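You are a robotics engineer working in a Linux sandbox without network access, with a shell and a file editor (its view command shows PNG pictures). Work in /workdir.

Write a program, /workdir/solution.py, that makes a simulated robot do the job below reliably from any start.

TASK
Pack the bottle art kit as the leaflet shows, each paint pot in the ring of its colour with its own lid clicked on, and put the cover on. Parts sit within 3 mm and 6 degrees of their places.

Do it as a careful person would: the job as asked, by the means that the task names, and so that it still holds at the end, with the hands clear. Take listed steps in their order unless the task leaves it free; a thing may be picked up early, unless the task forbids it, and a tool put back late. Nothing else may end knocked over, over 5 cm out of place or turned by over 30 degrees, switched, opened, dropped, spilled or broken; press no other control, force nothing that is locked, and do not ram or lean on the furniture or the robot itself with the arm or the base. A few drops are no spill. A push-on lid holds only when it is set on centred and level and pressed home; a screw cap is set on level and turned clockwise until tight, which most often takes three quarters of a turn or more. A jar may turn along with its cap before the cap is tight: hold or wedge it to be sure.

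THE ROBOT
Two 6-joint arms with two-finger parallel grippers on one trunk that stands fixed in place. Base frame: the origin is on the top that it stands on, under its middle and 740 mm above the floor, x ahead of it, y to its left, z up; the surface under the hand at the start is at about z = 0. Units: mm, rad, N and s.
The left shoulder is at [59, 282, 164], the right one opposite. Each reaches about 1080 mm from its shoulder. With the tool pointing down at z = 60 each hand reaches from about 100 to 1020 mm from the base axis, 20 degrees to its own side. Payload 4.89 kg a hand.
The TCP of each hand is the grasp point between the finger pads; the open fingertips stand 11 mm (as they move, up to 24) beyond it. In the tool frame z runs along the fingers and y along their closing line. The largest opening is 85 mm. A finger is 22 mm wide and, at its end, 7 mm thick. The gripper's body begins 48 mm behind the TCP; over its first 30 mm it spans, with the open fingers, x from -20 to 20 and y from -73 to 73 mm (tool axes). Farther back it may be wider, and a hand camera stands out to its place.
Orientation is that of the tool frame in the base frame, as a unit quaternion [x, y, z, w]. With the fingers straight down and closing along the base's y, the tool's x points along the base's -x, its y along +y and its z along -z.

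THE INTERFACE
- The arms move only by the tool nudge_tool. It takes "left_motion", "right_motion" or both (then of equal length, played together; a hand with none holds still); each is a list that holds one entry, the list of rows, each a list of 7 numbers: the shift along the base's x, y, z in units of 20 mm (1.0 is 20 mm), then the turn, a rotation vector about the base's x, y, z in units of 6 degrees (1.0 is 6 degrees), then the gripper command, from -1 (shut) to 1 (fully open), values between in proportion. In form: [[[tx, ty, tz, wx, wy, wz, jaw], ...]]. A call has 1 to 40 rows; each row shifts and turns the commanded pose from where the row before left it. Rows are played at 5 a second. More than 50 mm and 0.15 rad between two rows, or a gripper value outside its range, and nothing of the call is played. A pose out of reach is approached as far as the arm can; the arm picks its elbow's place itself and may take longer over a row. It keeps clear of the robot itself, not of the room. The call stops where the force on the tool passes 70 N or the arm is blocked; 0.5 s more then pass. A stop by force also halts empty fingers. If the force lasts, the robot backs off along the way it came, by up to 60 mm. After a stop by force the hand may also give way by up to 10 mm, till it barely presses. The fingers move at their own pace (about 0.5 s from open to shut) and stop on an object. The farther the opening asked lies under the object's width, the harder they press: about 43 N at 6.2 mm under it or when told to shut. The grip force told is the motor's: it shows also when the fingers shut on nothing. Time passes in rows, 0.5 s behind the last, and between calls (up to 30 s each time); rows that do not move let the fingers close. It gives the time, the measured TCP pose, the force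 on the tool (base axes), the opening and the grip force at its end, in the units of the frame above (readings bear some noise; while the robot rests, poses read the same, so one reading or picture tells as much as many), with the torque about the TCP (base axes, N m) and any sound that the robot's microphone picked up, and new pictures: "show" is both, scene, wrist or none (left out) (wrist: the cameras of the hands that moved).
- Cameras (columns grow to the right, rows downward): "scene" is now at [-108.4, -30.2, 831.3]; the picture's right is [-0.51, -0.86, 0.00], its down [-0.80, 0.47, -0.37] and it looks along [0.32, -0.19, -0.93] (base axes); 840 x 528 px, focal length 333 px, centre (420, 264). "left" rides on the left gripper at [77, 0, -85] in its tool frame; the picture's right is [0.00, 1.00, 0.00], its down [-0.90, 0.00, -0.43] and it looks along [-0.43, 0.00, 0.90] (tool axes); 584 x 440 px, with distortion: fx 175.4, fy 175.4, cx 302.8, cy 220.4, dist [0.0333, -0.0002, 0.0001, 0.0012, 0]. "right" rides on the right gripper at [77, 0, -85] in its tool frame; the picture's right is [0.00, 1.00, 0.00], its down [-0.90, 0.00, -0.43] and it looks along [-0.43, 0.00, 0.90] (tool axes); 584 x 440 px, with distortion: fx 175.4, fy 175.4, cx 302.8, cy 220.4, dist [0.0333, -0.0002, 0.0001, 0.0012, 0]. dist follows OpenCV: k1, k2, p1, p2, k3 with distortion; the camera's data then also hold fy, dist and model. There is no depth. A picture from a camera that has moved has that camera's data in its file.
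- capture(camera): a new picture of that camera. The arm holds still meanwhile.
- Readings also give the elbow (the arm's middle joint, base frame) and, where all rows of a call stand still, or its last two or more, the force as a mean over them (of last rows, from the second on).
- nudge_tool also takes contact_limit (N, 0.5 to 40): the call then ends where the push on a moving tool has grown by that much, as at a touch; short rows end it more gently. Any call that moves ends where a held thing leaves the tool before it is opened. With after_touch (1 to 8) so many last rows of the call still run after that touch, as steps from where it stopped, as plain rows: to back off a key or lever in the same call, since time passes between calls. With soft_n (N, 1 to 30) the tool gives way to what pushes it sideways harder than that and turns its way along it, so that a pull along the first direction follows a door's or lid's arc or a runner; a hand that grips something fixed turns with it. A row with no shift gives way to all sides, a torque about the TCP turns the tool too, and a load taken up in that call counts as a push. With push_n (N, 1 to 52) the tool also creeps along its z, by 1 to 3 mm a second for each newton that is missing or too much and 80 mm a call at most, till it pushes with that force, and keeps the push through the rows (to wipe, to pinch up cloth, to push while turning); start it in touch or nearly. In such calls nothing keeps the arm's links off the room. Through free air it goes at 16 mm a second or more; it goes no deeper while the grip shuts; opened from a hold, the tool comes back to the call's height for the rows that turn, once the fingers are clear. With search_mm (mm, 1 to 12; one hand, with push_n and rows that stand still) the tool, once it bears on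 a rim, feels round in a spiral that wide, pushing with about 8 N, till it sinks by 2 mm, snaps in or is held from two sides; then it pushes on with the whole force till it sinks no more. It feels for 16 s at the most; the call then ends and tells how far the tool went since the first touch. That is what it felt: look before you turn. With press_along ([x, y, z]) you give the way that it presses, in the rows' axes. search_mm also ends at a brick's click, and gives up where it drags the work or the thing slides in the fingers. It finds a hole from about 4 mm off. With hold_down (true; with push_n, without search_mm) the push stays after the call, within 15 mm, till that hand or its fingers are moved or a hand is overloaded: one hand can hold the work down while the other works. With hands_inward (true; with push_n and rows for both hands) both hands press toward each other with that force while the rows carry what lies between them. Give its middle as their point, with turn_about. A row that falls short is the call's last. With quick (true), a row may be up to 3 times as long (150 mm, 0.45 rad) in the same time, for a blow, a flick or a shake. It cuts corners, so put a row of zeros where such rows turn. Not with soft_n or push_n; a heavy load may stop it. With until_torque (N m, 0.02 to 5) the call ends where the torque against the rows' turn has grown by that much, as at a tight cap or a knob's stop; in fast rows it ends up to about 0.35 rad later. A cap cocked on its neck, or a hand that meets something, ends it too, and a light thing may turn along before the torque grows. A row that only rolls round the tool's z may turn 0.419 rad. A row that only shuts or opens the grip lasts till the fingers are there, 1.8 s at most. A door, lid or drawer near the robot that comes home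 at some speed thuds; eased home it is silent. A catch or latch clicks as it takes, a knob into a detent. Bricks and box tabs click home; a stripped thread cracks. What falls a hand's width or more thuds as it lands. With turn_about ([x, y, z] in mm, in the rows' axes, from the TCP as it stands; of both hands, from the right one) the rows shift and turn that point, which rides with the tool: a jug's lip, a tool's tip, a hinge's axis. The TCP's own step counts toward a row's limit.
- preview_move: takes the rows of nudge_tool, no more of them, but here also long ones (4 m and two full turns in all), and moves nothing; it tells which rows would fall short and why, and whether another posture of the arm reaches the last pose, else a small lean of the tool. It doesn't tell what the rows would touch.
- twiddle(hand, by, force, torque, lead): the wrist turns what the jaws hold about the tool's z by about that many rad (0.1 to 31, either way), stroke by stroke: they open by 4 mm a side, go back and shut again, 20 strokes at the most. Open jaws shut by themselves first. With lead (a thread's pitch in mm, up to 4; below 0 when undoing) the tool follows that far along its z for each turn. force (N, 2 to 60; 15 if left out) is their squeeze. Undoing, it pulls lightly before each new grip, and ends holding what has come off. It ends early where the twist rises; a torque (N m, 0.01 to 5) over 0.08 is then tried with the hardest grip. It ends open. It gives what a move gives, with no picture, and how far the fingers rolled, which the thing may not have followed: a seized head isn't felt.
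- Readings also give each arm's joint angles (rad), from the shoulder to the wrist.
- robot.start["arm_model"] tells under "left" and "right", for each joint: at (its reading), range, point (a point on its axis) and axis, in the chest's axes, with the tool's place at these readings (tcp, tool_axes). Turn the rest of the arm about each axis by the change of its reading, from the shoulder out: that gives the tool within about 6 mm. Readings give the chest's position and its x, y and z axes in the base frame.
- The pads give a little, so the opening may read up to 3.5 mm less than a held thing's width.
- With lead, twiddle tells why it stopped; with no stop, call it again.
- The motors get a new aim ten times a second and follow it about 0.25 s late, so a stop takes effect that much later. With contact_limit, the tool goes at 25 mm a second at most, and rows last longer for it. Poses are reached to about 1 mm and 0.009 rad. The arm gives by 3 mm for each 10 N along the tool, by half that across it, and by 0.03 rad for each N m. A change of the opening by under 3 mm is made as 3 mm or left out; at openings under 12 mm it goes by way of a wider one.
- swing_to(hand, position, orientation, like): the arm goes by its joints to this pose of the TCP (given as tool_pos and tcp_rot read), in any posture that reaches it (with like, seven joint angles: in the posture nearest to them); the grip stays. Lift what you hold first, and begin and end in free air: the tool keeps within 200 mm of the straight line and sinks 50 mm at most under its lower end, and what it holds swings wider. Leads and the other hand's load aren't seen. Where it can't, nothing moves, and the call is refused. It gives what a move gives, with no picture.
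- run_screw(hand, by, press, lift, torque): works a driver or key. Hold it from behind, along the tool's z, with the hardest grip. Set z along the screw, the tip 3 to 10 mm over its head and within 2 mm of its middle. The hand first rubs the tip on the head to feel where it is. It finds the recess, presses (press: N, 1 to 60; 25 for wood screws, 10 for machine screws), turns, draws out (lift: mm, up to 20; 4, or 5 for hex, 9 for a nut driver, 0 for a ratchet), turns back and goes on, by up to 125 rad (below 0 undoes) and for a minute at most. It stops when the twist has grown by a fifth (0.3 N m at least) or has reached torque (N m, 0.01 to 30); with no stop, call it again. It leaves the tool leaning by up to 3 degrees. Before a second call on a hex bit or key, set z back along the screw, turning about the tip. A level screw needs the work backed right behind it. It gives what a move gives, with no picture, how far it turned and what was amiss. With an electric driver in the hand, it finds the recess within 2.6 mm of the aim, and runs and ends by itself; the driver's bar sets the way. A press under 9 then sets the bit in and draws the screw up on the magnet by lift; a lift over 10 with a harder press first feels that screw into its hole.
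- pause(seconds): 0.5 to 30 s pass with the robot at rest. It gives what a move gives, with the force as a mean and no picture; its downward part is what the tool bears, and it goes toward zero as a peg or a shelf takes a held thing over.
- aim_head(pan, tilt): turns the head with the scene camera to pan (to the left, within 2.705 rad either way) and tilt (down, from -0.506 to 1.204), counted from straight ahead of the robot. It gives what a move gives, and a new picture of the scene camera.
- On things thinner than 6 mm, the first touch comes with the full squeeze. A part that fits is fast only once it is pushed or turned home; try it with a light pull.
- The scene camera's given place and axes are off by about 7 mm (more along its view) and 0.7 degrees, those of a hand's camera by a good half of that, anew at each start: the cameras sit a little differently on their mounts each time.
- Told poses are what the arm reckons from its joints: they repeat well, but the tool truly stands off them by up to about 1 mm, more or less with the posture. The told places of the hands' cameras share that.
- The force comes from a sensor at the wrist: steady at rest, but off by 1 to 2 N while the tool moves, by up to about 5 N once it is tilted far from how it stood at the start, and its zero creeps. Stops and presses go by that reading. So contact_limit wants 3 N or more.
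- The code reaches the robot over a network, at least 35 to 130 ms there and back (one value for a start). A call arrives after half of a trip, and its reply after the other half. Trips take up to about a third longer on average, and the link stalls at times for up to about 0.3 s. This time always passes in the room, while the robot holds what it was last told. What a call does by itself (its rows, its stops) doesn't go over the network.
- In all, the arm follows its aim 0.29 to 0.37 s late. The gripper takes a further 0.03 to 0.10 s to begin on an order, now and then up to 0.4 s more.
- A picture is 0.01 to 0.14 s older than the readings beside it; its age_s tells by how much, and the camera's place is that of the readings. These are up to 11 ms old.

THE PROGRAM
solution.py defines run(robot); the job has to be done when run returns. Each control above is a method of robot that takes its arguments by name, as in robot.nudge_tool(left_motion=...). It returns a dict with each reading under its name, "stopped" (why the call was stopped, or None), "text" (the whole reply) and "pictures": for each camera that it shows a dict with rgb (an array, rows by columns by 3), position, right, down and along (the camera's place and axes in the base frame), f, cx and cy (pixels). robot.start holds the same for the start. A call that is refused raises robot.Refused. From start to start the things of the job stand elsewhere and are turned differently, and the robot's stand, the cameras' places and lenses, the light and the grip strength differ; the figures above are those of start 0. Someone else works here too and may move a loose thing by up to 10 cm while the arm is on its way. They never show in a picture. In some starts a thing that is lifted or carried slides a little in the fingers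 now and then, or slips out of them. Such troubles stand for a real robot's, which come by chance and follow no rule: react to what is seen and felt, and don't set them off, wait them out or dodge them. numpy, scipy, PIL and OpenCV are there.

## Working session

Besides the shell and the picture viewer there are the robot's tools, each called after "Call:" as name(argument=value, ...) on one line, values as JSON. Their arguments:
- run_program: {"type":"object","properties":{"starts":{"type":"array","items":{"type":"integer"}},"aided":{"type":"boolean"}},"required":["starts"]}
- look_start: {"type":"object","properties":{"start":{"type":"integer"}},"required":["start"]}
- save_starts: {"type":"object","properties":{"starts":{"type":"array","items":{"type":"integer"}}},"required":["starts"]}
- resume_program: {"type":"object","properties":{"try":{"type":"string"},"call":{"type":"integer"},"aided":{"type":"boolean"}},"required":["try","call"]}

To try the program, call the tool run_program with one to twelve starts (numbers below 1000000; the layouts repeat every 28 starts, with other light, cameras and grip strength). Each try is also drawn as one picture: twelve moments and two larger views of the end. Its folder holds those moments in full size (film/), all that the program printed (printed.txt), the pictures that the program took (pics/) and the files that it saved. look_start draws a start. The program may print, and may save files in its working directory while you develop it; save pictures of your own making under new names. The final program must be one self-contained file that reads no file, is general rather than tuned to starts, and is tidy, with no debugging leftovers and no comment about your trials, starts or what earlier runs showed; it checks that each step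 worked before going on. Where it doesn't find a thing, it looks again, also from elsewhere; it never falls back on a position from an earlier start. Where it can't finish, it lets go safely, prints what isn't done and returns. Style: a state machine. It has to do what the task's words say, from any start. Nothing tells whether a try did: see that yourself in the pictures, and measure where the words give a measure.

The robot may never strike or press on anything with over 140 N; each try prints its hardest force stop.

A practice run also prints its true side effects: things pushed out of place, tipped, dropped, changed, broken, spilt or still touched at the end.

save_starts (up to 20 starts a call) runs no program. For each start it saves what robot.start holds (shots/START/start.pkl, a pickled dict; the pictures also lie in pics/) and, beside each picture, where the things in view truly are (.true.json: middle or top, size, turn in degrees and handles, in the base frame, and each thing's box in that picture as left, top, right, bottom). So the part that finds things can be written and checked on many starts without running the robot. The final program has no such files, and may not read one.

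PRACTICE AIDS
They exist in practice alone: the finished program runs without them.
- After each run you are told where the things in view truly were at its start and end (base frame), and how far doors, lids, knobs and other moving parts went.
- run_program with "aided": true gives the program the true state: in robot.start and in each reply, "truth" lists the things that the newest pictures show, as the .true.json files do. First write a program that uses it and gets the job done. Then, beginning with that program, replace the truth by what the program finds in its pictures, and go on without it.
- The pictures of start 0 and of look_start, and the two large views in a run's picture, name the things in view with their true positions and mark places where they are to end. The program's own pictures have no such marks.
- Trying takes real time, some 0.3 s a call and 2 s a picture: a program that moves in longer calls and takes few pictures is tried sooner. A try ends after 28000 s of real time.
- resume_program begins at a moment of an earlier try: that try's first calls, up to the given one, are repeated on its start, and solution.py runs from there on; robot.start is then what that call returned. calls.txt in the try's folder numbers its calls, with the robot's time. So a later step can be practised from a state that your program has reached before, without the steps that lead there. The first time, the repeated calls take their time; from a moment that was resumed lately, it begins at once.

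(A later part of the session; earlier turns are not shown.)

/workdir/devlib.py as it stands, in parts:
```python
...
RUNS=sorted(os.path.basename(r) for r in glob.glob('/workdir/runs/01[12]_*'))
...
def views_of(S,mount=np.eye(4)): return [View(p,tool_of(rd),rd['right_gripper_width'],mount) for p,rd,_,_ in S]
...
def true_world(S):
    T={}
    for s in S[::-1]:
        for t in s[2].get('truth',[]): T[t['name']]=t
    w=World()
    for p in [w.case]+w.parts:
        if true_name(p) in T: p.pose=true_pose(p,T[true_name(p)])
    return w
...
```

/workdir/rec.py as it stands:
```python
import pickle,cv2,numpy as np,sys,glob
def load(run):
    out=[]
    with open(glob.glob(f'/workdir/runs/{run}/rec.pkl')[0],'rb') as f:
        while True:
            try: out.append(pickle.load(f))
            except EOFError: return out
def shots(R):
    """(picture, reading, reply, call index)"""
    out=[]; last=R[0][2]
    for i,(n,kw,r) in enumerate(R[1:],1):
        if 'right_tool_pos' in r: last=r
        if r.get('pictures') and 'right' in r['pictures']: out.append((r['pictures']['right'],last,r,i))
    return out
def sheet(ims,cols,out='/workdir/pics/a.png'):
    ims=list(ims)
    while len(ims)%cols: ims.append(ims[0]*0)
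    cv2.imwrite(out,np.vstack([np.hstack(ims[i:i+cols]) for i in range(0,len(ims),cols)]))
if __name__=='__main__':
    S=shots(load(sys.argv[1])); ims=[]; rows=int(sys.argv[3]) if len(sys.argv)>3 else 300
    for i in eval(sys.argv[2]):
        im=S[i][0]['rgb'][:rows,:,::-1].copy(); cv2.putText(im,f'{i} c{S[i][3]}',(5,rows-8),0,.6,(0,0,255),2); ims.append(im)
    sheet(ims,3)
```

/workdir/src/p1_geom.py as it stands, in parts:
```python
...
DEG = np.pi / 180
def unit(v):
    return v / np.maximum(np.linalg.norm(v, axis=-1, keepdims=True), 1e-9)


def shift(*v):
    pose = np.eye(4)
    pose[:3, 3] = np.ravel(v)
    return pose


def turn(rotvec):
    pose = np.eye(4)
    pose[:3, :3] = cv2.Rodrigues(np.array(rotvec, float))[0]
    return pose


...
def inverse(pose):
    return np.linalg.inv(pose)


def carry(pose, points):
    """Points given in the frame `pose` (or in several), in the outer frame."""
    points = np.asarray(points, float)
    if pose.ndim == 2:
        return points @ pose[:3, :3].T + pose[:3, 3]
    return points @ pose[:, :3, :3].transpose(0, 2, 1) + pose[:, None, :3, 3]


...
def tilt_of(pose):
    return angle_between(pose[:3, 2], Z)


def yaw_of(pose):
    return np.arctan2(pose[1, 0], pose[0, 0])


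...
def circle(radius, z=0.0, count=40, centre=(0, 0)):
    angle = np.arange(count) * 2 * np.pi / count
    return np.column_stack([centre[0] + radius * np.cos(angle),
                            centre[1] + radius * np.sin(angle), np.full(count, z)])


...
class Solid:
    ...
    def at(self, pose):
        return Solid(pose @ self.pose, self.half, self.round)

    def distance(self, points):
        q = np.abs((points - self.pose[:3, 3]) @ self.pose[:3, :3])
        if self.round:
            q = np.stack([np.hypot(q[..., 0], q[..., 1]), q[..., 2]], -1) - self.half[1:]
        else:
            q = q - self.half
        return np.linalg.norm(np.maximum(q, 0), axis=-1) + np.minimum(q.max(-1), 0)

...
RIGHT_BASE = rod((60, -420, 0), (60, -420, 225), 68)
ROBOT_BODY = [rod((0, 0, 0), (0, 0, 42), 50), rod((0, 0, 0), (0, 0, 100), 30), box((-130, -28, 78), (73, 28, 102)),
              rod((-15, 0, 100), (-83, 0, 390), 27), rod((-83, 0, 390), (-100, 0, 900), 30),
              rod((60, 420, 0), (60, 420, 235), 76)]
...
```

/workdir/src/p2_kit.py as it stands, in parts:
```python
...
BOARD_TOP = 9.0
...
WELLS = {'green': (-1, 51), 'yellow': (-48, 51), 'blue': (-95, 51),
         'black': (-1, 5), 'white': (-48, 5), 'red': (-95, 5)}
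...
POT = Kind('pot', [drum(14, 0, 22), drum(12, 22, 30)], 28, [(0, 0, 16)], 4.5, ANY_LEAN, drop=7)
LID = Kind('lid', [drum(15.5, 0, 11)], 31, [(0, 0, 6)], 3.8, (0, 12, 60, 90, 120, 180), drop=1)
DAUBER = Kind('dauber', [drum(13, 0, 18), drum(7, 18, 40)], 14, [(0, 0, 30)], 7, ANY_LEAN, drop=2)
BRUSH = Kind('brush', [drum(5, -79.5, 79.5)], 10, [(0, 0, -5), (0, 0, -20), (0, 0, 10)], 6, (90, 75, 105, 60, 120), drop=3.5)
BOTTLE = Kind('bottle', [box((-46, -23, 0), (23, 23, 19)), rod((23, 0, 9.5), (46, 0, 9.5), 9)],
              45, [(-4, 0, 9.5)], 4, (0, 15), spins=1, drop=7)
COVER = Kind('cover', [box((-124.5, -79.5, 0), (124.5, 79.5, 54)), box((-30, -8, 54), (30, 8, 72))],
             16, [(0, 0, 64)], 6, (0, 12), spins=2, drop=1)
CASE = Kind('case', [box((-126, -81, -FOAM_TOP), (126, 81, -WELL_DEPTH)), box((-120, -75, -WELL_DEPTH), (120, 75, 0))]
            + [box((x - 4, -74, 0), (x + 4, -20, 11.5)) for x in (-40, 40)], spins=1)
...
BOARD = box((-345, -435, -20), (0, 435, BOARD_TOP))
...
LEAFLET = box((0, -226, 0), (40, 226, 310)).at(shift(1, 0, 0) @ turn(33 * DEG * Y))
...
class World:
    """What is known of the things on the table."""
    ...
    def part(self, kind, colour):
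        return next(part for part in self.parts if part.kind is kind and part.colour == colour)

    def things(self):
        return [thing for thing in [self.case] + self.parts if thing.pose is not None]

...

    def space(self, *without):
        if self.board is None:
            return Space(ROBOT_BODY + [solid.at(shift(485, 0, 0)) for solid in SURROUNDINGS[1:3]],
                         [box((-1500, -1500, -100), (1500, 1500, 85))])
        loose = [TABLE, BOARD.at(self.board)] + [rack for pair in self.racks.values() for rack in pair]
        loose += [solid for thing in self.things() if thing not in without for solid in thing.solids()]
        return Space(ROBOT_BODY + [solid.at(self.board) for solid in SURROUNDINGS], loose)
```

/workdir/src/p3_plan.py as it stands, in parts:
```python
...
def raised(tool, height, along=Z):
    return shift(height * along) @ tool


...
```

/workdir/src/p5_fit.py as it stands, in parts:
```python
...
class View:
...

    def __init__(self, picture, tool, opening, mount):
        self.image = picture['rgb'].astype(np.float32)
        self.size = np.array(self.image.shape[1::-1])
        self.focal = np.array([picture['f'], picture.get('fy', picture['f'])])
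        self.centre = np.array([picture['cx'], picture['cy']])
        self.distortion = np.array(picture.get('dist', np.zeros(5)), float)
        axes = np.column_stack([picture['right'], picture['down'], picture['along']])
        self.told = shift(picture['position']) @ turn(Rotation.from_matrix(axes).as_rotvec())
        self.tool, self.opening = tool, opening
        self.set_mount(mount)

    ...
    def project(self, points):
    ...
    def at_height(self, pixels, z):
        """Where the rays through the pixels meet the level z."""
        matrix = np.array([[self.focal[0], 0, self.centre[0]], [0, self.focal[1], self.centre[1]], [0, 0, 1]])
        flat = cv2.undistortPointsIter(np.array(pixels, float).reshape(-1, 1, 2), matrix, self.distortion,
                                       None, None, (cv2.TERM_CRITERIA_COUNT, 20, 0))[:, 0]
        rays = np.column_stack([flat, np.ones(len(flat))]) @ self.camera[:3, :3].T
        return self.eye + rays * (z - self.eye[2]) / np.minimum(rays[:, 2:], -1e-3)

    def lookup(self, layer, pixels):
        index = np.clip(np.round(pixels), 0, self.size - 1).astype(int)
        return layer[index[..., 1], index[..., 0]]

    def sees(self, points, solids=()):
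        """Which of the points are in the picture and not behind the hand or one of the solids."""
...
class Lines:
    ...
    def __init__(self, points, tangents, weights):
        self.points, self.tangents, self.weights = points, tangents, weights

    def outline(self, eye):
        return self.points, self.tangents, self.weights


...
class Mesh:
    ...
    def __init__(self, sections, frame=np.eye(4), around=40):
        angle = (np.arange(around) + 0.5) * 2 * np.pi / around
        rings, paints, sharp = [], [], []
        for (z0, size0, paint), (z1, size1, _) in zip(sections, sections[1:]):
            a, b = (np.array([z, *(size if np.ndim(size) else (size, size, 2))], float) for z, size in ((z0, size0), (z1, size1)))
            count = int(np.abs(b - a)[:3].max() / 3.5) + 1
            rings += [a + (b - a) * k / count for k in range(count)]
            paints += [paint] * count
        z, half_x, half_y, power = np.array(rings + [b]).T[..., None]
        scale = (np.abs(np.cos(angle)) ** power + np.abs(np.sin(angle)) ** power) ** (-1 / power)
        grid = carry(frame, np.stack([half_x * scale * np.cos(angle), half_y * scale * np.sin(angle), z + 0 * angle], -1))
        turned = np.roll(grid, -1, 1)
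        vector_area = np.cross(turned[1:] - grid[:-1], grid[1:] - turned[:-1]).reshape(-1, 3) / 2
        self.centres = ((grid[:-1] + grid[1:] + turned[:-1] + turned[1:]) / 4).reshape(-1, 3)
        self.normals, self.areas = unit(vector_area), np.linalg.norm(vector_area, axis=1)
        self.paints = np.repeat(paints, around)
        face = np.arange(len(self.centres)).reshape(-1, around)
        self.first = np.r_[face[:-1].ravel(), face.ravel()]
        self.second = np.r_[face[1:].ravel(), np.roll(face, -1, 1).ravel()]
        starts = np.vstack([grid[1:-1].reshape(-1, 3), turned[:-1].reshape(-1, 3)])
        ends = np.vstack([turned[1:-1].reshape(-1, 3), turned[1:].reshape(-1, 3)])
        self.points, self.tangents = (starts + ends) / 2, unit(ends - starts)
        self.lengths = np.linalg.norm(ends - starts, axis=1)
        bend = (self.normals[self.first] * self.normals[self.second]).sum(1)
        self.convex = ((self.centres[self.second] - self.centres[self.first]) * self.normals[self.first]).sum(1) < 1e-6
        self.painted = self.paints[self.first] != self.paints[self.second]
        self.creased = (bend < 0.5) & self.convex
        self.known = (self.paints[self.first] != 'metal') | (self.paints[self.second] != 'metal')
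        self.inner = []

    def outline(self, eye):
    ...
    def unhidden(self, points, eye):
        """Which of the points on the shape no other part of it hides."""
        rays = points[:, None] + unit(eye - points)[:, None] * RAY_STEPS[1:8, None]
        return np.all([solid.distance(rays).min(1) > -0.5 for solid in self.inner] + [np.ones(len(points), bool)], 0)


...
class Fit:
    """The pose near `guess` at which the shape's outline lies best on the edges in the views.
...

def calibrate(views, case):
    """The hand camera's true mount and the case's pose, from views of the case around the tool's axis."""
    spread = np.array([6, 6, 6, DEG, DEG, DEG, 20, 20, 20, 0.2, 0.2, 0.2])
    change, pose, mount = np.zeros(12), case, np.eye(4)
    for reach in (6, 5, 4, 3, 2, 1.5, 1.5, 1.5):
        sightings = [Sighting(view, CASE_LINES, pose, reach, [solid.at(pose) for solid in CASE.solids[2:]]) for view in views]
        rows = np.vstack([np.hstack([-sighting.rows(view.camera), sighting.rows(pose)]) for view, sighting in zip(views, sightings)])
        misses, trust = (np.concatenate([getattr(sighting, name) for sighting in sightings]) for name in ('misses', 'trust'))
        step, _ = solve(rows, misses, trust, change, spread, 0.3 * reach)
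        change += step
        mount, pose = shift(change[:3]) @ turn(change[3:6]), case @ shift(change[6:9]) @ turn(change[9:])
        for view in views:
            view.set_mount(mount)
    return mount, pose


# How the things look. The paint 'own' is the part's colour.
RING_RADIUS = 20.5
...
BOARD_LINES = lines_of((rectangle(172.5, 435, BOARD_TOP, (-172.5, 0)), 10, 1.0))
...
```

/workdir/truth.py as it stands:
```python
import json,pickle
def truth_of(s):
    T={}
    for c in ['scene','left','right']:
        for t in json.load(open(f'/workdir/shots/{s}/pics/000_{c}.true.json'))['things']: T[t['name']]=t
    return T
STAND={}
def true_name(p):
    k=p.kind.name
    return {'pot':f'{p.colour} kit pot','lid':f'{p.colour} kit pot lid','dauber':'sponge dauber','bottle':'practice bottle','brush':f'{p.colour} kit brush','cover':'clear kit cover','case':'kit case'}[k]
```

```bash
cd /workdir/src && python3 - <<'E'
s=open('p5_fit.py').read()
a=s.index('def calibrate('); b=s.index('# How the things look')
s=s[:a]+s[b:]
s=s.replace("    def outline(self, eye):\n        \"\"\"The edges that show from",'''    def patches(self, eye):
        """Points on the visible faces with their paints, and points just outside the silhouette."""
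        facing = (self.normals * unit(eye - self.centres)).sum(1)
        shown = np.cumsum(self.areas * np.maximum(facing, 0))
        faces = np.searchsorted(shown, (np.arange(90) + 0.5) / 90 * shown[-1])
        faces = faces[self.unhidden(self.centres[faces], eye)]
        rim = np.cumsum(self.lengths * (facing[self.first] * facing[self.second] < 0) * self.convex * self.outer)
        edges = np.searchsorted(rim, (np.arange(40) + 0.5) / 40 * rim[-1])
        outward = unit(np.cross(self.tangents[edges], eye - self.points[edges]))
        outward *= np.sign((outward * (self.normals[self.first[edges]] + self.normals[self.second[edges]])).sum(1))[:, None]
        halo = self.points[edges] + 3.5 * outward
        return self.centres[faces], self.paints[faces], halo[self.misses(halo, eye)]

    def misses(self, points, eye):
        """Which lines of sight through the points pass the shape by."""
        rays = points[:, None] + unit(eye - points)[:, None] * np.arange(-30, 31, 4.0)[:, None]
        return np.all([solid.distance(rays).min(1) > 1 for solid in self.inner] + [np.ones(len(points), bool)], 0)

    def outline(self, eye):
        """The edges that show from''').replace("        self.inner = []\n","        self.inner = []\n").replace(" * self.convex * self.outer)"," * self.convex)")
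s=s.replace('''    def __init__(self, picture, tool, opening, mount):
        self.image = picture['rgb'].astype(np.float32)
''','''    def __init__(self, picture, tool, opening, mount):
        self.image = picture['rgb'].astype(np.float32)
        self.layers = {}
''')
open('p5_fit.py','w').write(s)
s=open('p2_kit.py').read()
s=s.replace('''    def space(self, *without):''','''    def ground(self, points, with_case=True):
        """Height of the table, the board or the case's foam under each point."""
        on_board = (np.abs(carry(inverse(self.board @ BOARD.pose), points)[:, :2]) < BOARD.half[:2]).all(1)
        height = np.where(on_board, BOARD_TOP, 0.0)
        if with_case and self.case.pose is not None:
            local = carry(inverse(self.case.pose), points)
            height = np.where((np.abs(local[:, :2]) < (120, 75)).all(1), points[:, 2] - local[:, 2], height)
        return height

    def space(self, *without):''')
open('p2_kit.py','w').write(s)
E
cat > p6_find.py <<'E'


# ---------------------------------------------------------------------------
# Finding things by their colours
# ---------------------------------------------------------------------------
BOARD_COLOUR = np.array([180.0, 155.0, 125.0])
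HUES = {'red': (12, 0.35, 0.65), 'purple': (66, 0.25, 0.5), 'blue': (134, 0.25, 0.5),       # angle and chroma ramp
        'green': (221, 0.25, 0.5), 'yellow': (277, 0.5, 0.85), 'orange': (321, 0.45, 0.7)}


def ramp(values, low, high):
    return np.clip((values - low) / (high - low), 0, 1)


def add_layers(view, balance):
    """For each paint, how well each pixel agrees with it (0 to 1)."""
    rgb = cv2.GaussianBlur(view.image, (0, 0), 0.7) * balance + 8
    red, blue = np.log(rgb[..., 0] / rgb[..., 1]), np.log(rgb[..., 2] / rgb[..., 1])
    chroma, angle, warmth = np.hypot(red, blue), np.arctan2(blue, red) / DEG, red - blue

    def against_surroundings(level):
        small = cv2.resize(np.clip(level, 0, 255).astype(np.uint8), None, fx=0.25, fy=0.25, interpolation=cv2.INTER_AREA)
        hidden = cv2.resize(view.free, small.shape[::-1], interpolation=cv2.INTER_NEAREST) == 0
        small[hidden] = np.median(small[~hidden])
        return level / np.maximum(cv2.resize(cv2.medianBlur(small, 29), level.shape[::-1]), 1)

    light, pale = against_surroundings(rgb.max(2)), against_surroundings(rgb.min(2))
    layers = {name: ramp(np.abs((angle - hue + 180) % 360 - 180), 28, 16) * ramp(chroma, low, high)
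              for name, (hue, low, high) in HUES.items()}
    neutral = ramp(chroma, 0.3, 0.15)
    layers['white'] = ramp(pale, 1.05, 1.35) * neutral
    layers['black'] = ramp(light, 0.62, 0.42) * ramp(chroma, 0.35, 0.2)
    layers['sponge'] = ramp(light, 0.8, 0.6) * ramp(light, 0.2, 0.32) * ramp(warmth, 0.38, 0.22) * ramp(chroma, 0.4, 0.3)
    layers['wood'] = ramp(warmth, 0.12, 0.25) * ramp(chroma, 0.55, 0.4) * ramp(np.abs((angle - 305 + 180) % 360 - 180), 40, 25)
    layers['handle'] = ramp(light, 0.92, 0.72) * ramp(red, 0.12, 0.22) * ramp(chroma, 0.7, 0.5) * ramp(blue, 0.1, 0)
    layers['metal'] = ramp(warmth, 0.36, 0.2) * ramp(chroma, 0.4, 0.3)
    view.layers = {name: layer.astype(np.float32) for name, layer in layers.items()}


def colour_balance(views):
    """Gains that give the board its usual colour; most of the table in front of the robot is board."""
    points = np.array([(x, y, BOARD_TOP) for x in range(200, 480, 12) for y in range(-420, 220, 12)], float)
    colours = np.vstack([view.lookup(view.image, view.project(points[view.sees(points)])) for view in views]) + 1
    warmth = np.log(colours[:, 0] / colours[:, 2])
    board = colours[(warmth > np.percentile(warmth, 45)) & (warmth < np.percentile(warmth, 90))]
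    gains = BOARD_COLOUR / np.median(board, 0)
    return (gains / gains[1]).astype(np.float32)


def find_board(views):
    points = []
    for view in views:
        solid = cv2.erode(((view.layers['wood'] > 0.6) * view.free).astype(np.uint8), np.ones((5, 5)))
        rows, columns = np.nonzero(solid[::4, ::4])
        spots = view.at_height(4 * np.column_stack([columns, rows]), BOARD_TOP) if len(rows) else np.zeros((0, 3))
        points.append(spots[np.linalg.norm(spots[:, :2] - view.eye[:2], axis=1) < 260])
    points = np.vstack(points)
    best = None
    for yaw in np.arange(-8, 8.1, 1) * DEG:
        local = carry(turn(-yaw * Z), points)
        cells = np.histogram2d(local[:, 0], local[:, 1], (np.arange(0, 700, 4), np.arange(-800, 640, 4)))[0] > 0
        filled = cv2.boxFilter(cv2.dilate(cells.astype(np.float32), np.ones((3, 3))), -1, (218, 87), borderType=cv2.BORDER_CONSTANT)
        filled = cv2.GaussianBlur(filled, (0, 0), 2)
        i, j = np.unravel_index(filled.argmax(), filled.shape)
        if best is None or filled.max() > best[0]:
            best = filled.max(), turn(yaw * Z) @ shift(4 * i + 2 + 172.5, 4 * j - 800, 0)
    fit = Fit(BOARD_LINES, best[1], views, best[1] @ BOARD.pose, (20, 20, 0.01, 0.01, 0.01, 3), reaches=(12, 9, 6, 4, 3, 2))
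    return fit.pose if best[0] > 0.4 else None


def own_paint(thing):
    return {DAUBER: 'sponge', COVER: 'handle', CASE: 'yellow'}.get(thing.kind, thing.colour)


def colour_match(thing, view, pose, offsets):
    """How well the view's colours bear out the thing at the pose, shifted by each of the offsets."""
    def mean(paint, points):
        if not len(points):
            return 0.0
        pixels = view.project(carry(pose, points) + offsets[:, None])
        seen = view.lookup(view.free, pixels)
        return (view.lookup(view.layers[paint], pixels) * seen).sum(1) / np.maximum(seen.sum(1), 0.5 * len(points))

    if thing.kind is CASE:
        return sum(mean(colour, circle(17.8, 0, 20, well)) - mean(colour, circle(24, 0, 20, well))
                   for colour, well in WELLS.items()) / len(WELLS)
    points, paints, halo = thing.kind.mesh.patches(carry(inverse(pose), view.eye))
    own = own_paint(thing)
    mine = np.isin(paints, ('own', own))
    score = mean(own, points[mine]) - mean(own, halo)
    if mine.all():
        return score
    other = paints[~mine][0]
    return 0.75 * score + 0.25 * mean(other, points[~mine]) - 0.35 * mean(own, points[~mine])


def attitudes(kind):
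    """The ways in which a thing of this kind may rest, and the point of it at the middle of its own colour."""
    def around(count, first=np.eye(4), span=2 * np.pi):
        return [turn(k * span / count * Z) @ first for k in range(count)]
    if kind is POT:
        return [np.eye(4)] + around(16, turn(90 * DEG * Y)), (0, 0, 16)
    if kind is DAUBER:
        return [np.eye(4)] + around(12, turn(90 * DEG * Y)), (0, 0, 8)
    if kind is BRUSH:
        return around(60, turn(90 * DEG * Y)), (0, 0, -19)
    return {LID: ([np.eye(4)], (0, 0, 8)), BOTTLE: (around(24), (-8, 0, 12)),
            COVER: (around(12, span=np.pi), (0, 0, 67)), CASE: (around(60), (*WELLS['yellow'], 0))}[kind]


def resting(world, kind, pose):
    """The pose, raised or lowered so that the thing stands on what is under its middle."""
    if kind in (CASE, COVER):
        level = BOARD_TOP
    else:
        level = world.ground(carry(pose, kind.middle[None]))[0]
        level += RACK_HEIGHT * (kind is BRUSH and level == BOARD_TOP)
    return raised(pose, level - carry(pose, kind.skin)[:, 2].min())


RACK_HEIGHT = 10.0


def proposals(world, thing, views, height):
    """Places where patches of the thing's own colour show, those seen most often first."""
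    spots = []
    for view in views:
        mask = ((view.layers[own_paint(thing)] > 0.45) * view.free).astype(np.uint8)
        _, _, stats, centres = cv2.connectedComponentsWithStats(cv2.morphologyEx(mask, cv2.MORPH_CLOSE, np.ones((3, 3))))
        keep = np.flatnonzero((stats[1:, 4] > 14) & (stats[1:, 4] < 7000)) + 1
        if len(keep):
            places = view.at_height(centres[keep], height)
            off_axis = np.linalg.norm(places[:, :2] - view.eye[:2], axis=1)
            spots += [(min(area, 250) / (1 + (far / 150) ** 2), place)
                      for place, far, area in zip(places, off_axis, stats[keep, 4]) if far < 300]
    fixtures = world.space().fixed + [RIGHT_BASE]
    chosen = []
    for _, place in sorted(spots, key=lambda spot: -spot[0]):
        if place[0] > -120 and all(np.linalg.norm(place - other) > 14 for other in chosen) \
                and min(solid.distance(place) for solid in fixtures) > -8:
            chosen.append(place)
    return chosen[:40]


def hiders_of(world, *without):
    return [solid for thing in world.things() if thing not in without
            for solid in (thing.solids()[2:] if thing.kind is CASE else thing.solids())]


def best_views(world, thing, views, place, count=3):
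    """The views that show the place best."""
    solids = ROBOT_BODY + [RIGHT_BASE, LEAFLET.at(world.board)] + world.part(COVER, 'clear').solids()[:thing.kind is not COVER]
    around = circle(10, 0, 6) + place
    rated = []
    for view in views:
        steepness = unit(view.eye - place)[2]
        if steepness > 0.55 and view.sees(around).all():
            ray = np.linspace(place + 12 * unit(view.eye - place), view.eye, 24)
            if min(solid.distance(ray).min() for solid in solids) > 0:
                rated.append((steepness / np.linalg.norm(view.eye - place), view))
    return [view for _, view in sorted(rated, key=lambda item: -item[0])[:count]]


def grid(half, step):
    steps = np.arange(-half, half + 0.01, step)
    return np.array([(x, y, 0.0) for x in steps for y in steps])


def slide_to_match(thing, views, poses, offsets):
    """The best of the poses and offsets by colour, as (score, pose)."""
    scores = np.array([np.mean([colour_match(thing, view, pose, offsets) for view in views], 0) for pose in poses])
    i, j = np.unravel_index(scores.argmax(), scores.shape)
    return scores[i, j], shift(offsets[j]) @ poses[i]


def polish_match(thing, views, pose, half=3.0, angles=(0,)):
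    middle = shift(carry(pose, thing.kind.middle))
    return slide_to_match(thing, views, [middle @ turn(a * DEG * Z) @ inverse(middle) @ pose for a in angles], grid(half, 1.5))


def candidates(world, thing, views):
    """Poses at which the views may show the thing, as (colour score, pose, views), best first."""
    kind = thing.kind
    turns, anchor = attitudes(kind)
    found = []
    for place in proposals(world, thing, views, {CASE: 32, COVER: 76, BRUSH: 24}.get(kind, 20)):
        shown = best_views(world, thing, views, place)
        if shown:
            poses = [resting(world, kind, shift(place) @ attitude @ shift(-np.array(anchor))) for attitude in turns]
            score, pose = slide_to_match(thing, shown[:2], poses, grid(12, 4 if len(poses) < 20 else 3))
            if score > 0.12:
                step = 360 / len(turns) / 3
                angles = (0,) if kind.round and tilt_of(pose) < 0.1 else (-step, 0, step)
                shown = best_views(world, thing, views, carry(pose, anchor)) or shown
                found.append((*polish_match(thing, shown, resting(world, kind, pose), angles=angles), shown))
    return sorted(found, key=lambda item: -item[0])
E
cd /workdir && cat > t6.py <<'E'
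from devlib import *
import time,sys
for run in RUNS[int(sys.argv[1])::2]:
    t0=time.time(); S=shots(load(run)); tw=true_world(S[:12]); V=views_of(S[:12]); bal=colour_balance(V)
    for v in V: add_layers(v,bal)
    w=World(); w.board=find_board(V); b=tw.part(BRUSH,'purple').pose[:3,3]
    t1=time.time(); c=candidates(w,w.case,V); d=inverse(tw.case.pose)@c[0][1]
    print(run[9:],bal,'board',w.board[:2,3]-b[:2],(yaw_of(w.board)/DEG).round(1),'case',[round(float(x[0]),2) for x in c[:4]],d[:3,3].round(),(yaw_of(d)/DEG).round(),round(t1-t0,1),round(time.time()-t1,1))
E
cat > par.sh <<'E'
export OMP_NUM_THREADS=1 OPENBLAS_NUM_THREADS=1
(timeout 570 python3 "$1" 0 "${@:2}" > a.txt 2>&1 & timeout 570 python3 "$1" 1 "${@:2}" > b.txt 2>&1; wait); cat a.txt b.txt
E
bash par.sh t6.py
```

```text
0 [0.98 1.   1.06] board [243.18 263.93] 0.3 case [0.49, 0.1] [ 2. -3.  0.] -1.0 0.6 1.6
19 [0.96 1.   1.12] board [240.57 269.52] -0.0 case [0.69, 0.12] [-3. -2.  0.] -1.0 0.7 1.6
10 [0.92 1.   1.18] board [239.59 270.13] -0.0 case [0.5] [0. 6. 0.] -1.0 0.7 2.0
13 [1.03 1.   1.05] board [236.96 271.32] -0.3 case [0.62, 0.62, 0.6, 0.6] [-3. -2.  0.] -0.0 0.6 1.8
18 [1.03 1.   1.05] board [246.76 265.71] -0.0 case [0.79, 0.16] [-6. -1.  0.] -0.0 0.6 2.0
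23 [1.04 1.   1.07] board [235.88 263.06] -0.1 case [0.75] [-3. -3.  0.] -2.0 0.6 1.0
4 [1.02 1.   1.05] board [233.17 259.36] -0.5 case [0.23, 0.23] [ 1. -0.  0.] -0.0 0.6 1.2
6 [1.01 1.   1.07] board [240.95 255.89] -1.6 case [0.77, 0.76] [-3. -5.  2.] -0.0 0.6 1.7
1 [1.   1.   1.05] board [240.19 259.38] 0.0 case [0.73, 0.19, 0.19, 0.19] [5. 2. 1.] 1.0 0.6 1.9
8 [0.97 1.   1.18] board [236.58 268.82] -0.0 case [0.4, 0.12] [-0. -2.  0.] -0.0 0.7 0.9
11 [0.99 1.   1.14] board [232.11 262.01] -0.0 case [0.53, 0.53] [7. 3. 1.] -1.0 0.8 1.2
14 [1.01 1.   1.04] board [243.7 258.6] 0.2 case [0.68] [ 1. -2.  0.] -0.0 0.6 2.5
22 [1.01 1.   1.05] board [238.51 260.28] 0.0 case [0.79] [-1. -6.  0.] -3.0 0.6 1.2
25 [1.03 1.   1.06] board [234.74 260.14] -0.1 case [0.75, 0.75, 0.74] [ 4. -5.  0.] -0.0 0.5 1.2
5 [1.01 1.   1.08] board [239.49 278.1 ] -0.3 case [0.28, 0.25, 0.25, 0.17] [-7. -0.  0.] -0.0 0.6 2.1
7 [0.99 1.   1.07] board [237.79 262.51] -0.0 case [0.46, 0.46] [ 6. -3.  0.] -0.0 0.6 2.5
```

```bash
cd /workdir; ls; wc -l src/*.py; cat src/p1_geom.py
```

```text
a.txt
b.txt
b_survey.py
body.py
build.py
dev_rec.py
devlib.py
fix5.pkl
met1.py
met2.py
mont.py
mounts.pkl
ortho.py
par.sh
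pics
rec.py
runs
shots
show.py
solution.py
src
start0
t2.py
t3.py
t4.py
t5.py
t6.py
t_kin.py
t_plan.py
tab.py
truth.py
vis0.py
xlib.py
  289 src/p1_geom.py
  133 src/p2_kit.py
  122 src/p3_plan.py
   58 src/p4_arm.py
  267 src/p5_fit.py
  196 src/p6_find.py
 1065 total
import itertools

import cv2
import numpy as np
from scipy.ndimage import gaussian_filter1d
from scipy.spatial.transform import Rotation

# ---------------------------------------------------------------------------
# Poses: 4 x 4 matrices, lengths in mm
# ---------------------------------------------------------------------------
X, Y, Z = np.eye(3)
DEG = np.pi / 180


def unit(v):
    return v / np.maximum(np.linalg.norm(v, axis=-1, keepdims=True), 1e-9)


def shift(*v):
    pose = np.eye(4)
    pose[:3, 3] = np.ravel(v)
    return pose


def turn(rotvec):
    pose = np.eye(4)
    pose[:3, :3] = cv2.Rodrigues(np.array(rotvec, float))[0]
    return pose


def rotvec_of(pose):
    return Rotation.from_matrix(pose[..., :3, :3]).as_rotvec()


def inverse(pose):
    return np.linalg.inv(pose)


def carry(pose, points):
    """Points given in the frame `pose` (or in several), in the outer frame."""
    points = np.asarray(points, float)
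    if pose.ndim == 2:
        return points @ pose[:3, :3].T + pose[:3, 3]
    return points @ pose[:, :3, :3].transpose(0, 2, 1) + pose[:, None, :3, 3]


def swing(a, b):
    """The smallest turn that takes direction a to direction b."""
    axis = np.cross(a, b)
    if np.linalg.norm(axis) < 1e-9:
        axis = np.cross(a, X if abs(a[0]) < 0.9 else Y) * 1e-6
    return turn(unit(axis) * angle_between(a, b))


def angle_between(a, b):
    return np.arctan2(np.linalg.norm(np.cross(a, b)), np.dot(a, b))


def tilt_of(pose):
    return angle_between(pose[:3, 2], Z)


def yaw_of(pose):
    return np.arctan2(pose[1, 0], pose[0, 0])


def gap(a, b):
    return np.linalg.norm(a[:3, 3] - b[:3, 3])


def circle(radius, z=0.0, count=40, centre=(0, 0)):
    angle = np.arange(count) * 2 * np.pi / count
    return np.column_stack([centre[0] + radius * np.cos(angle),
                            centre[1] + radius * np.sin(angle), np.full(count, z)])


DOWN = turn(np.pi * Y)      # tool pointing down, its camera toward the robot


class Solid:
    """A box, or with round=True a cylinder along its z: what has to be kept clear of."""

    def __init__(self, pose, half, round=False):
        self.pose, self.half, self.round = pose, np.array(half, float), round

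    def at(self, pose):
        return Solid(pose @ self.pose, self.half, self.round)

    def distance(self, points):
        q = np.abs((points - self.pose[:3, 3]) @ self.pose[:3, :3])
        if self.round:
            q = np.stack([np.hypot(q[..., 0], q[..., 1]), q[..., 2]], -1) - self.half[1:]
        else:
            q = q - self.half
        return np.linalg.norm(np.maximum(q, 0), axis=-1) + np.minimum(q.max(-1), 0)

    def corners(self):
        if self.round:
            local = np.vstack([circle(self.half[0], z, 16) for z in (-self.half[2], self.half[2])])
        else:
            local = np.array(list(itertools.product((-1, 1), repeat=3))) * self.half
        return carry(self.pose, local)

    def skin(self, spacing=25.0):
        """Points spread over the surface."""
        steps = [np.linspace(-h, h, int(2 * h / spacing) + 2) for h in self.half]
        if self.round:
            local = np.vstack([circle(self.half[0], z, 12) for z in steps[2]])
        else:
            local = np.array(list(itertools.product(*steps)))
            local = local[np.isclose(np.abs(local), self.half).sum(1) >= 2]
        return carry(self.pose, local)


def box(low, high):
    low, high = np.array(low, float), np.array(high, float)
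    return Solid(shift((low + high) / 2), (high - low) / 2)


def rod(a, b, radius):
    a, b = np.array(a, float), np.array(b, float)
    return Solid(shift((a + b) / 2) @ swing(Z, b - a), (radius, radius, np.linalg.norm(b - a) / 2), True)


# ---------------------------------------------------------------------------
# The robot: kinematics and shape of the right arm (the left is its mirror image)
# ---------------------------------------------------------------------------
SHOULDER = np.array([60.0, -420.0, 164.0])
UPPER_ARM, FOREARM, WRIST_LINK, HAND_LENGTH = 425.0, 392.0, 100.0, 242.0
UPPER_OFFSET, FOREARM_OFFSET, WRIST_OFFSET = 138.0, 7.0, 134.0
JOINT_LOW = np.array([-2.9, -1.6, 0.25, -1.1, 0.3, -2.98])
JOINT_HIGH = np.array([2.9, 1.9, 2.8, 4.7, 2.84, 2.98])
PARKED = np.array([90, 0, 20, 20, 90, 0]) * DEG
MIRROR = np.diag([1.0, -1.0, 1.0, 1.0])
CAMERA_AT = np.array([77.0, 0.0, -85.0])
FULL_OPENING = 85.0


def arm_frames(q):
    """For rows of joint angles: elbow, first and last wrist point, side axis, wrist link and tool axis."""
    q1, q2, q3, q4, q5 = (q[:, i, None] for i in range(5))
    ahead, side = np.cos(q1) * X + np.sin(q1) * Y, np.cos(q1) * Y - np.sin(q1) * X
    elbow = SHOULDER + UPPER_ARM * (np.sin(q2) * ahead + np.cos(q2) * Z)
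    first = elbow + FOREARM_OFFSET * side + FOREARM * (np.sin(q2 + q3) * ahead + np.cos(q2 + q3) * Z)
    pitch = q2 + q3 - q4
    link = np.cos(pitch) * ahead - np.sin(pitch) * Z
    last = first + (WRIST_OFFSET - FOREARM_OFFSET) * side + WRIST_LINK * link
    axis = np.cos(q5) * side - np.sin(q5) * (np.sin(pitch) * ahead + np.cos(pitch) * Z)
    return elbow, first, last, side, link, axis


def tools_for(q):
    """Forward kinematics."""
    _, _, last, _, link, axis = arm_frames(q)
    x = -np.cos(q[:, 5:]) * link - np.sin(q[:, 5:]) * np.cross(axis, link)
    tools = np.tile(np.eye(4), (len(q), 1, 1))
    tools[:, :3] = np.stack([x, np.cross(axis, x), axis, last + HAND_LENGTH * axis], -1)
    return tools


def joints_for(tools):
    """Inverse kinematics in the elbow-up posture; NaN where a pose is out of reach."""
    x, axis = tools[:, :3, 0], tools[:, :3, 2]
    last = tools[:, :3, 3] - HAND_LENGTH * axis - SHOULDER
    with np.errstate(invalid='ignore'):
        q1 = np.arctan2(last[:, 1], last[:, 0]) - np.arcsin(WRIST_OFFSET / np.hypot(last[:, 0], last[:, 1]))
        ahead = np.outer(np.cos(q1), X) + np.outer(np.sin(q1), Y)
        q5 = np.arccos((axis * np.cross(Z, ahead)).sum(1))
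        pitch = np.arctan2(-(axis * ahead).sum(1), -axis[:, 2])
        link = np.cos(pitch)[:, None] * ahead - np.outer(np.sin(pitch), Z)
        first = last - WRIST_LINK * link
        out, up = (first * ahead).sum(1), first[:, 2]
        q3 = np.arccos((out ** 2 + up ** 2 - UPPER_ARM ** 2 - FOREARM ** 2) / (2 * UPPER_ARM * FOREARM))
    q2 = np.arctan2(out, up) - np.arctan2(FOREARM * np.sin(q3), UPPER_ARM + FOREARM * np.cos(q3))
    q6 = np.arctan2((np.cross(x, link) * axis).sum(1), -(link * x).sum(1))
    return np.column_stack([q1, q2, q3, q2 + q3 - pitch, q5, q6])


def arm_links(q):
    """The links as (start, end, radius), from the shoulder to the flange."""
    elbow, first, last, side, link, axis = arm_frames(q)
    base = np.broadcast_to(SHOULDER, elbow.shape)
    second = last - WRIST_LINK * link
    return [(base, base + 150 * side, 62.0),
            (base + UPPER_OFFSET * side, elbow + UPPER_OFFSET * side, 54.0),
            (elbow, elbow + 150 * side, 62.0),
            (elbow + FOREARM_OFFSET * side, first, 43.0),
            (first - 15 * side, second, 44.0),
            (second - 15 * link, last, 44.0),
            (last - 15 * axis, last + 100 * axis, 44.0)]


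def link_balls(links):
    centres = [a[:, None] + np.linspace(0, 1, n)[:, None] * (b - a)[:, None]
               for a, b, _ in links for n in [int(np.nanmax(np.linalg.norm(b - a, axis=1), initial=0) / 35) + 2]]
    radii = [np.full(c.shape[1], link[2]) for c, link in zip(centres, links)]
    return np.concatenate(centres, 1), np.concatenate(radii)


def distance_to_link(points, link):
    a, b, radius = link
    along, offset = (b - a)[:, None], points - a[:, None]
    share = np.clip((offset * along).sum(-1) / (along ** 2).sum(-1), 0, 1)
    return np.linalg.norm(offset - share[..., None] * along, axis=-1) - radius


def fingertip(opening):
    """How far the fingertips stand beyond the TCP."""
    return float(np.interp(opening, [0, 15, 30, 46, 60, 85], [23.8, 24.2, 23.3, 21.4, 18.9, 11.0]))


def hand_balls(opening):
    """The gripper and its camera as balls (x, y, z, radius) in the tool frame."""
    tip, half = fingertip(opening), opening / 2
    finger = [(x, half + y, tip - back, 0) for x in (-11, -4, 4, 11)
              for y, back in ((0, 0), (7.5, 0), (0, 9), (7.5, 9), (0, 19), (8.5, 19), (14, 30), (23, 41))]
    finger += [(x, half + 25, tip - back, 8) for x in (-7, 7) for back in (51, 68)]
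    finger += [(0, 56, -80, 15), (10, 28, -58, 12), (-10, 28, -58, 12)]
    body = [(0, 0, -68, 22), (0, 0, -100, 39), (0, 0, -125, 40), (-34, 0, -119, 23), (85, 0, -97, 23), (55, 0, -118, 18)]
    return np.array(finger + [(x, -y, z, r) for x, y, z, r in finger] + body, float)


RIGHT_BASE = rod((60, -420, 0), (60, -420, 225), 68)
ROBOT_BODY = [rod((0, 0, 0), (0, 0, 42), 50), rod((0, 0, 0), (0, 0, 100), 30), box((-130, -28, 78), (73, 28, 102)),
              rod((-15, 0, 100), (-83, 0, 390), 27), rod((-83, 0, 390), (-100, 0, 900), 30),
              rod((60, 420, 0), (60, 420, 235), 76)]
ROBOT_BODY += [rod(a[0] * (1, -1, 1), b[0] * (1, -1, 1), r) for a, b, r in arm_links(PARKED[None])]


class Space:
    """Tells how much room the arm, the hand and its load have."""
    ARM_MARGIN = 12.0

    def __init__(self, fixed, loose):
        self.fixed, self.loose = fixed, loose

    def arm_room(self, tools, opening, load=None):
        """Spare room toward the robot itself and the room's fixtures; negative where a pose won't do."""
        q = joints_for(tools)
        room = np.full(len(q), -1e3)
        valid = ((q > JOINT_LOW) & (q < JOINT_HIGH)).all(1)
        if valid.any():
            links = arm_links(q[valid])
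            wrist, wrist_radii = link_balls(links[4:])
            hand, hand_radii = self.hand_points(tools[valid], opening)
            arm, arm_radii = link_balls(links[1:])
            points, radii = np.concatenate([arm, hand], 1), np.concatenate([arm_radii, hand_radii - 6])
            rooms = [(solid.distance(points) - radii).min(1) for solid in self.fixed]
            rooms += [(distance_to_link(hand, link) - hand_radii).min(1) for link in links[:4]]
            rooms += [(distance_to_link(wrist, link) - wrist_radii).min(1) for link in links[:2]]
            rooms += [(RIGHT_BASE.distance(hand) - hand_radii).min(1), (arm[..., 2] - arm_radii).min(1) - 15]
            if load is not None:
                held = carry(tools[valid], load)
                rooms += [solid.distance(held).min(1) + 8 for solid in self.fixed + [RIGHT_BASE]]
                rooms += [distance_to_link(held, link).min(1) + 6 for link in links[:4]]
            room[valid] = np.min(rooms, 0) - self.ARM_MARGIN
        return room

    def hand_room(self, tools, opening, load=None):
        """Distance from the hand and its load to the nearest loose thing or surface."""
        points, radii = self.hand_points(tools, opening)
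        if load is not None:
            points, radii = np.concatenate([points, carry(tools, load)], 1), np.append(radii, np.zeros(len(load)))
        middle = (points.max((0, 1)) + points.min((0, 1))) / 2
        reach = np.linalg.norm(points - middle, axis=-1).max() + 60
        rooms = [(solid.distance(points) - radii).min(1) for solid in self.loose if solid.distance(middle) < reach]
        return np.min(rooms + [np.full(len(tools), 60.0)], 0)

    @staticmethod
    def hand_points(tools, opening):
        balls = hand_balls(opening)
        return carry(tools, balls[:, :3]), balls[:, 3]


def blend(a, b, extra_turns=0, step=15.0, turn_step=0.06):
    """Poses from a to b: straight, turning about the vertical, with the lean carried along in the hand's frame."""
    def split(tool):
        x, y, z, w = Rotation.from_matrix((tool @ DOWN.T)[:3, :3]).as_quat()
        yaw = 2 * np.arctan2(z, w)
        return yaw, rotvec_of(turn(-yaw * Z) @ tool @ DOWN.T)
    (yaw_a, lean_a), (yaw_b, lean_b) = split(a), split(b)
    roll = (yaw_b - yaw_a + np.pi) % (2 * np.pi) - np.pi + 2 * np.pi * extra_turns
    count = int(max(gap(a, b) / step, np.hypot(roll, np.linalg.norm(lean_b - lean_a)) / turn_step)) + 1
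    share = np.linspace(0, 1, count + 1)[:, None]
    tools = np.tile(np.eye(4), (count + 1, 1, 1))
    turned = Rotation.from_rotvec((yaw_a + share * roll) * Z) * Rotation.from_rotvec(lean_a + share * (lean_b - lean_a))
    tools[:, :3, :3] = turned.as_matrix() @ DOWN[:3, :3]
    tools[:, :3, 3] = a[:3, 3] + share * (b[:3, 3] - a[:3, 3])
    return tools
```

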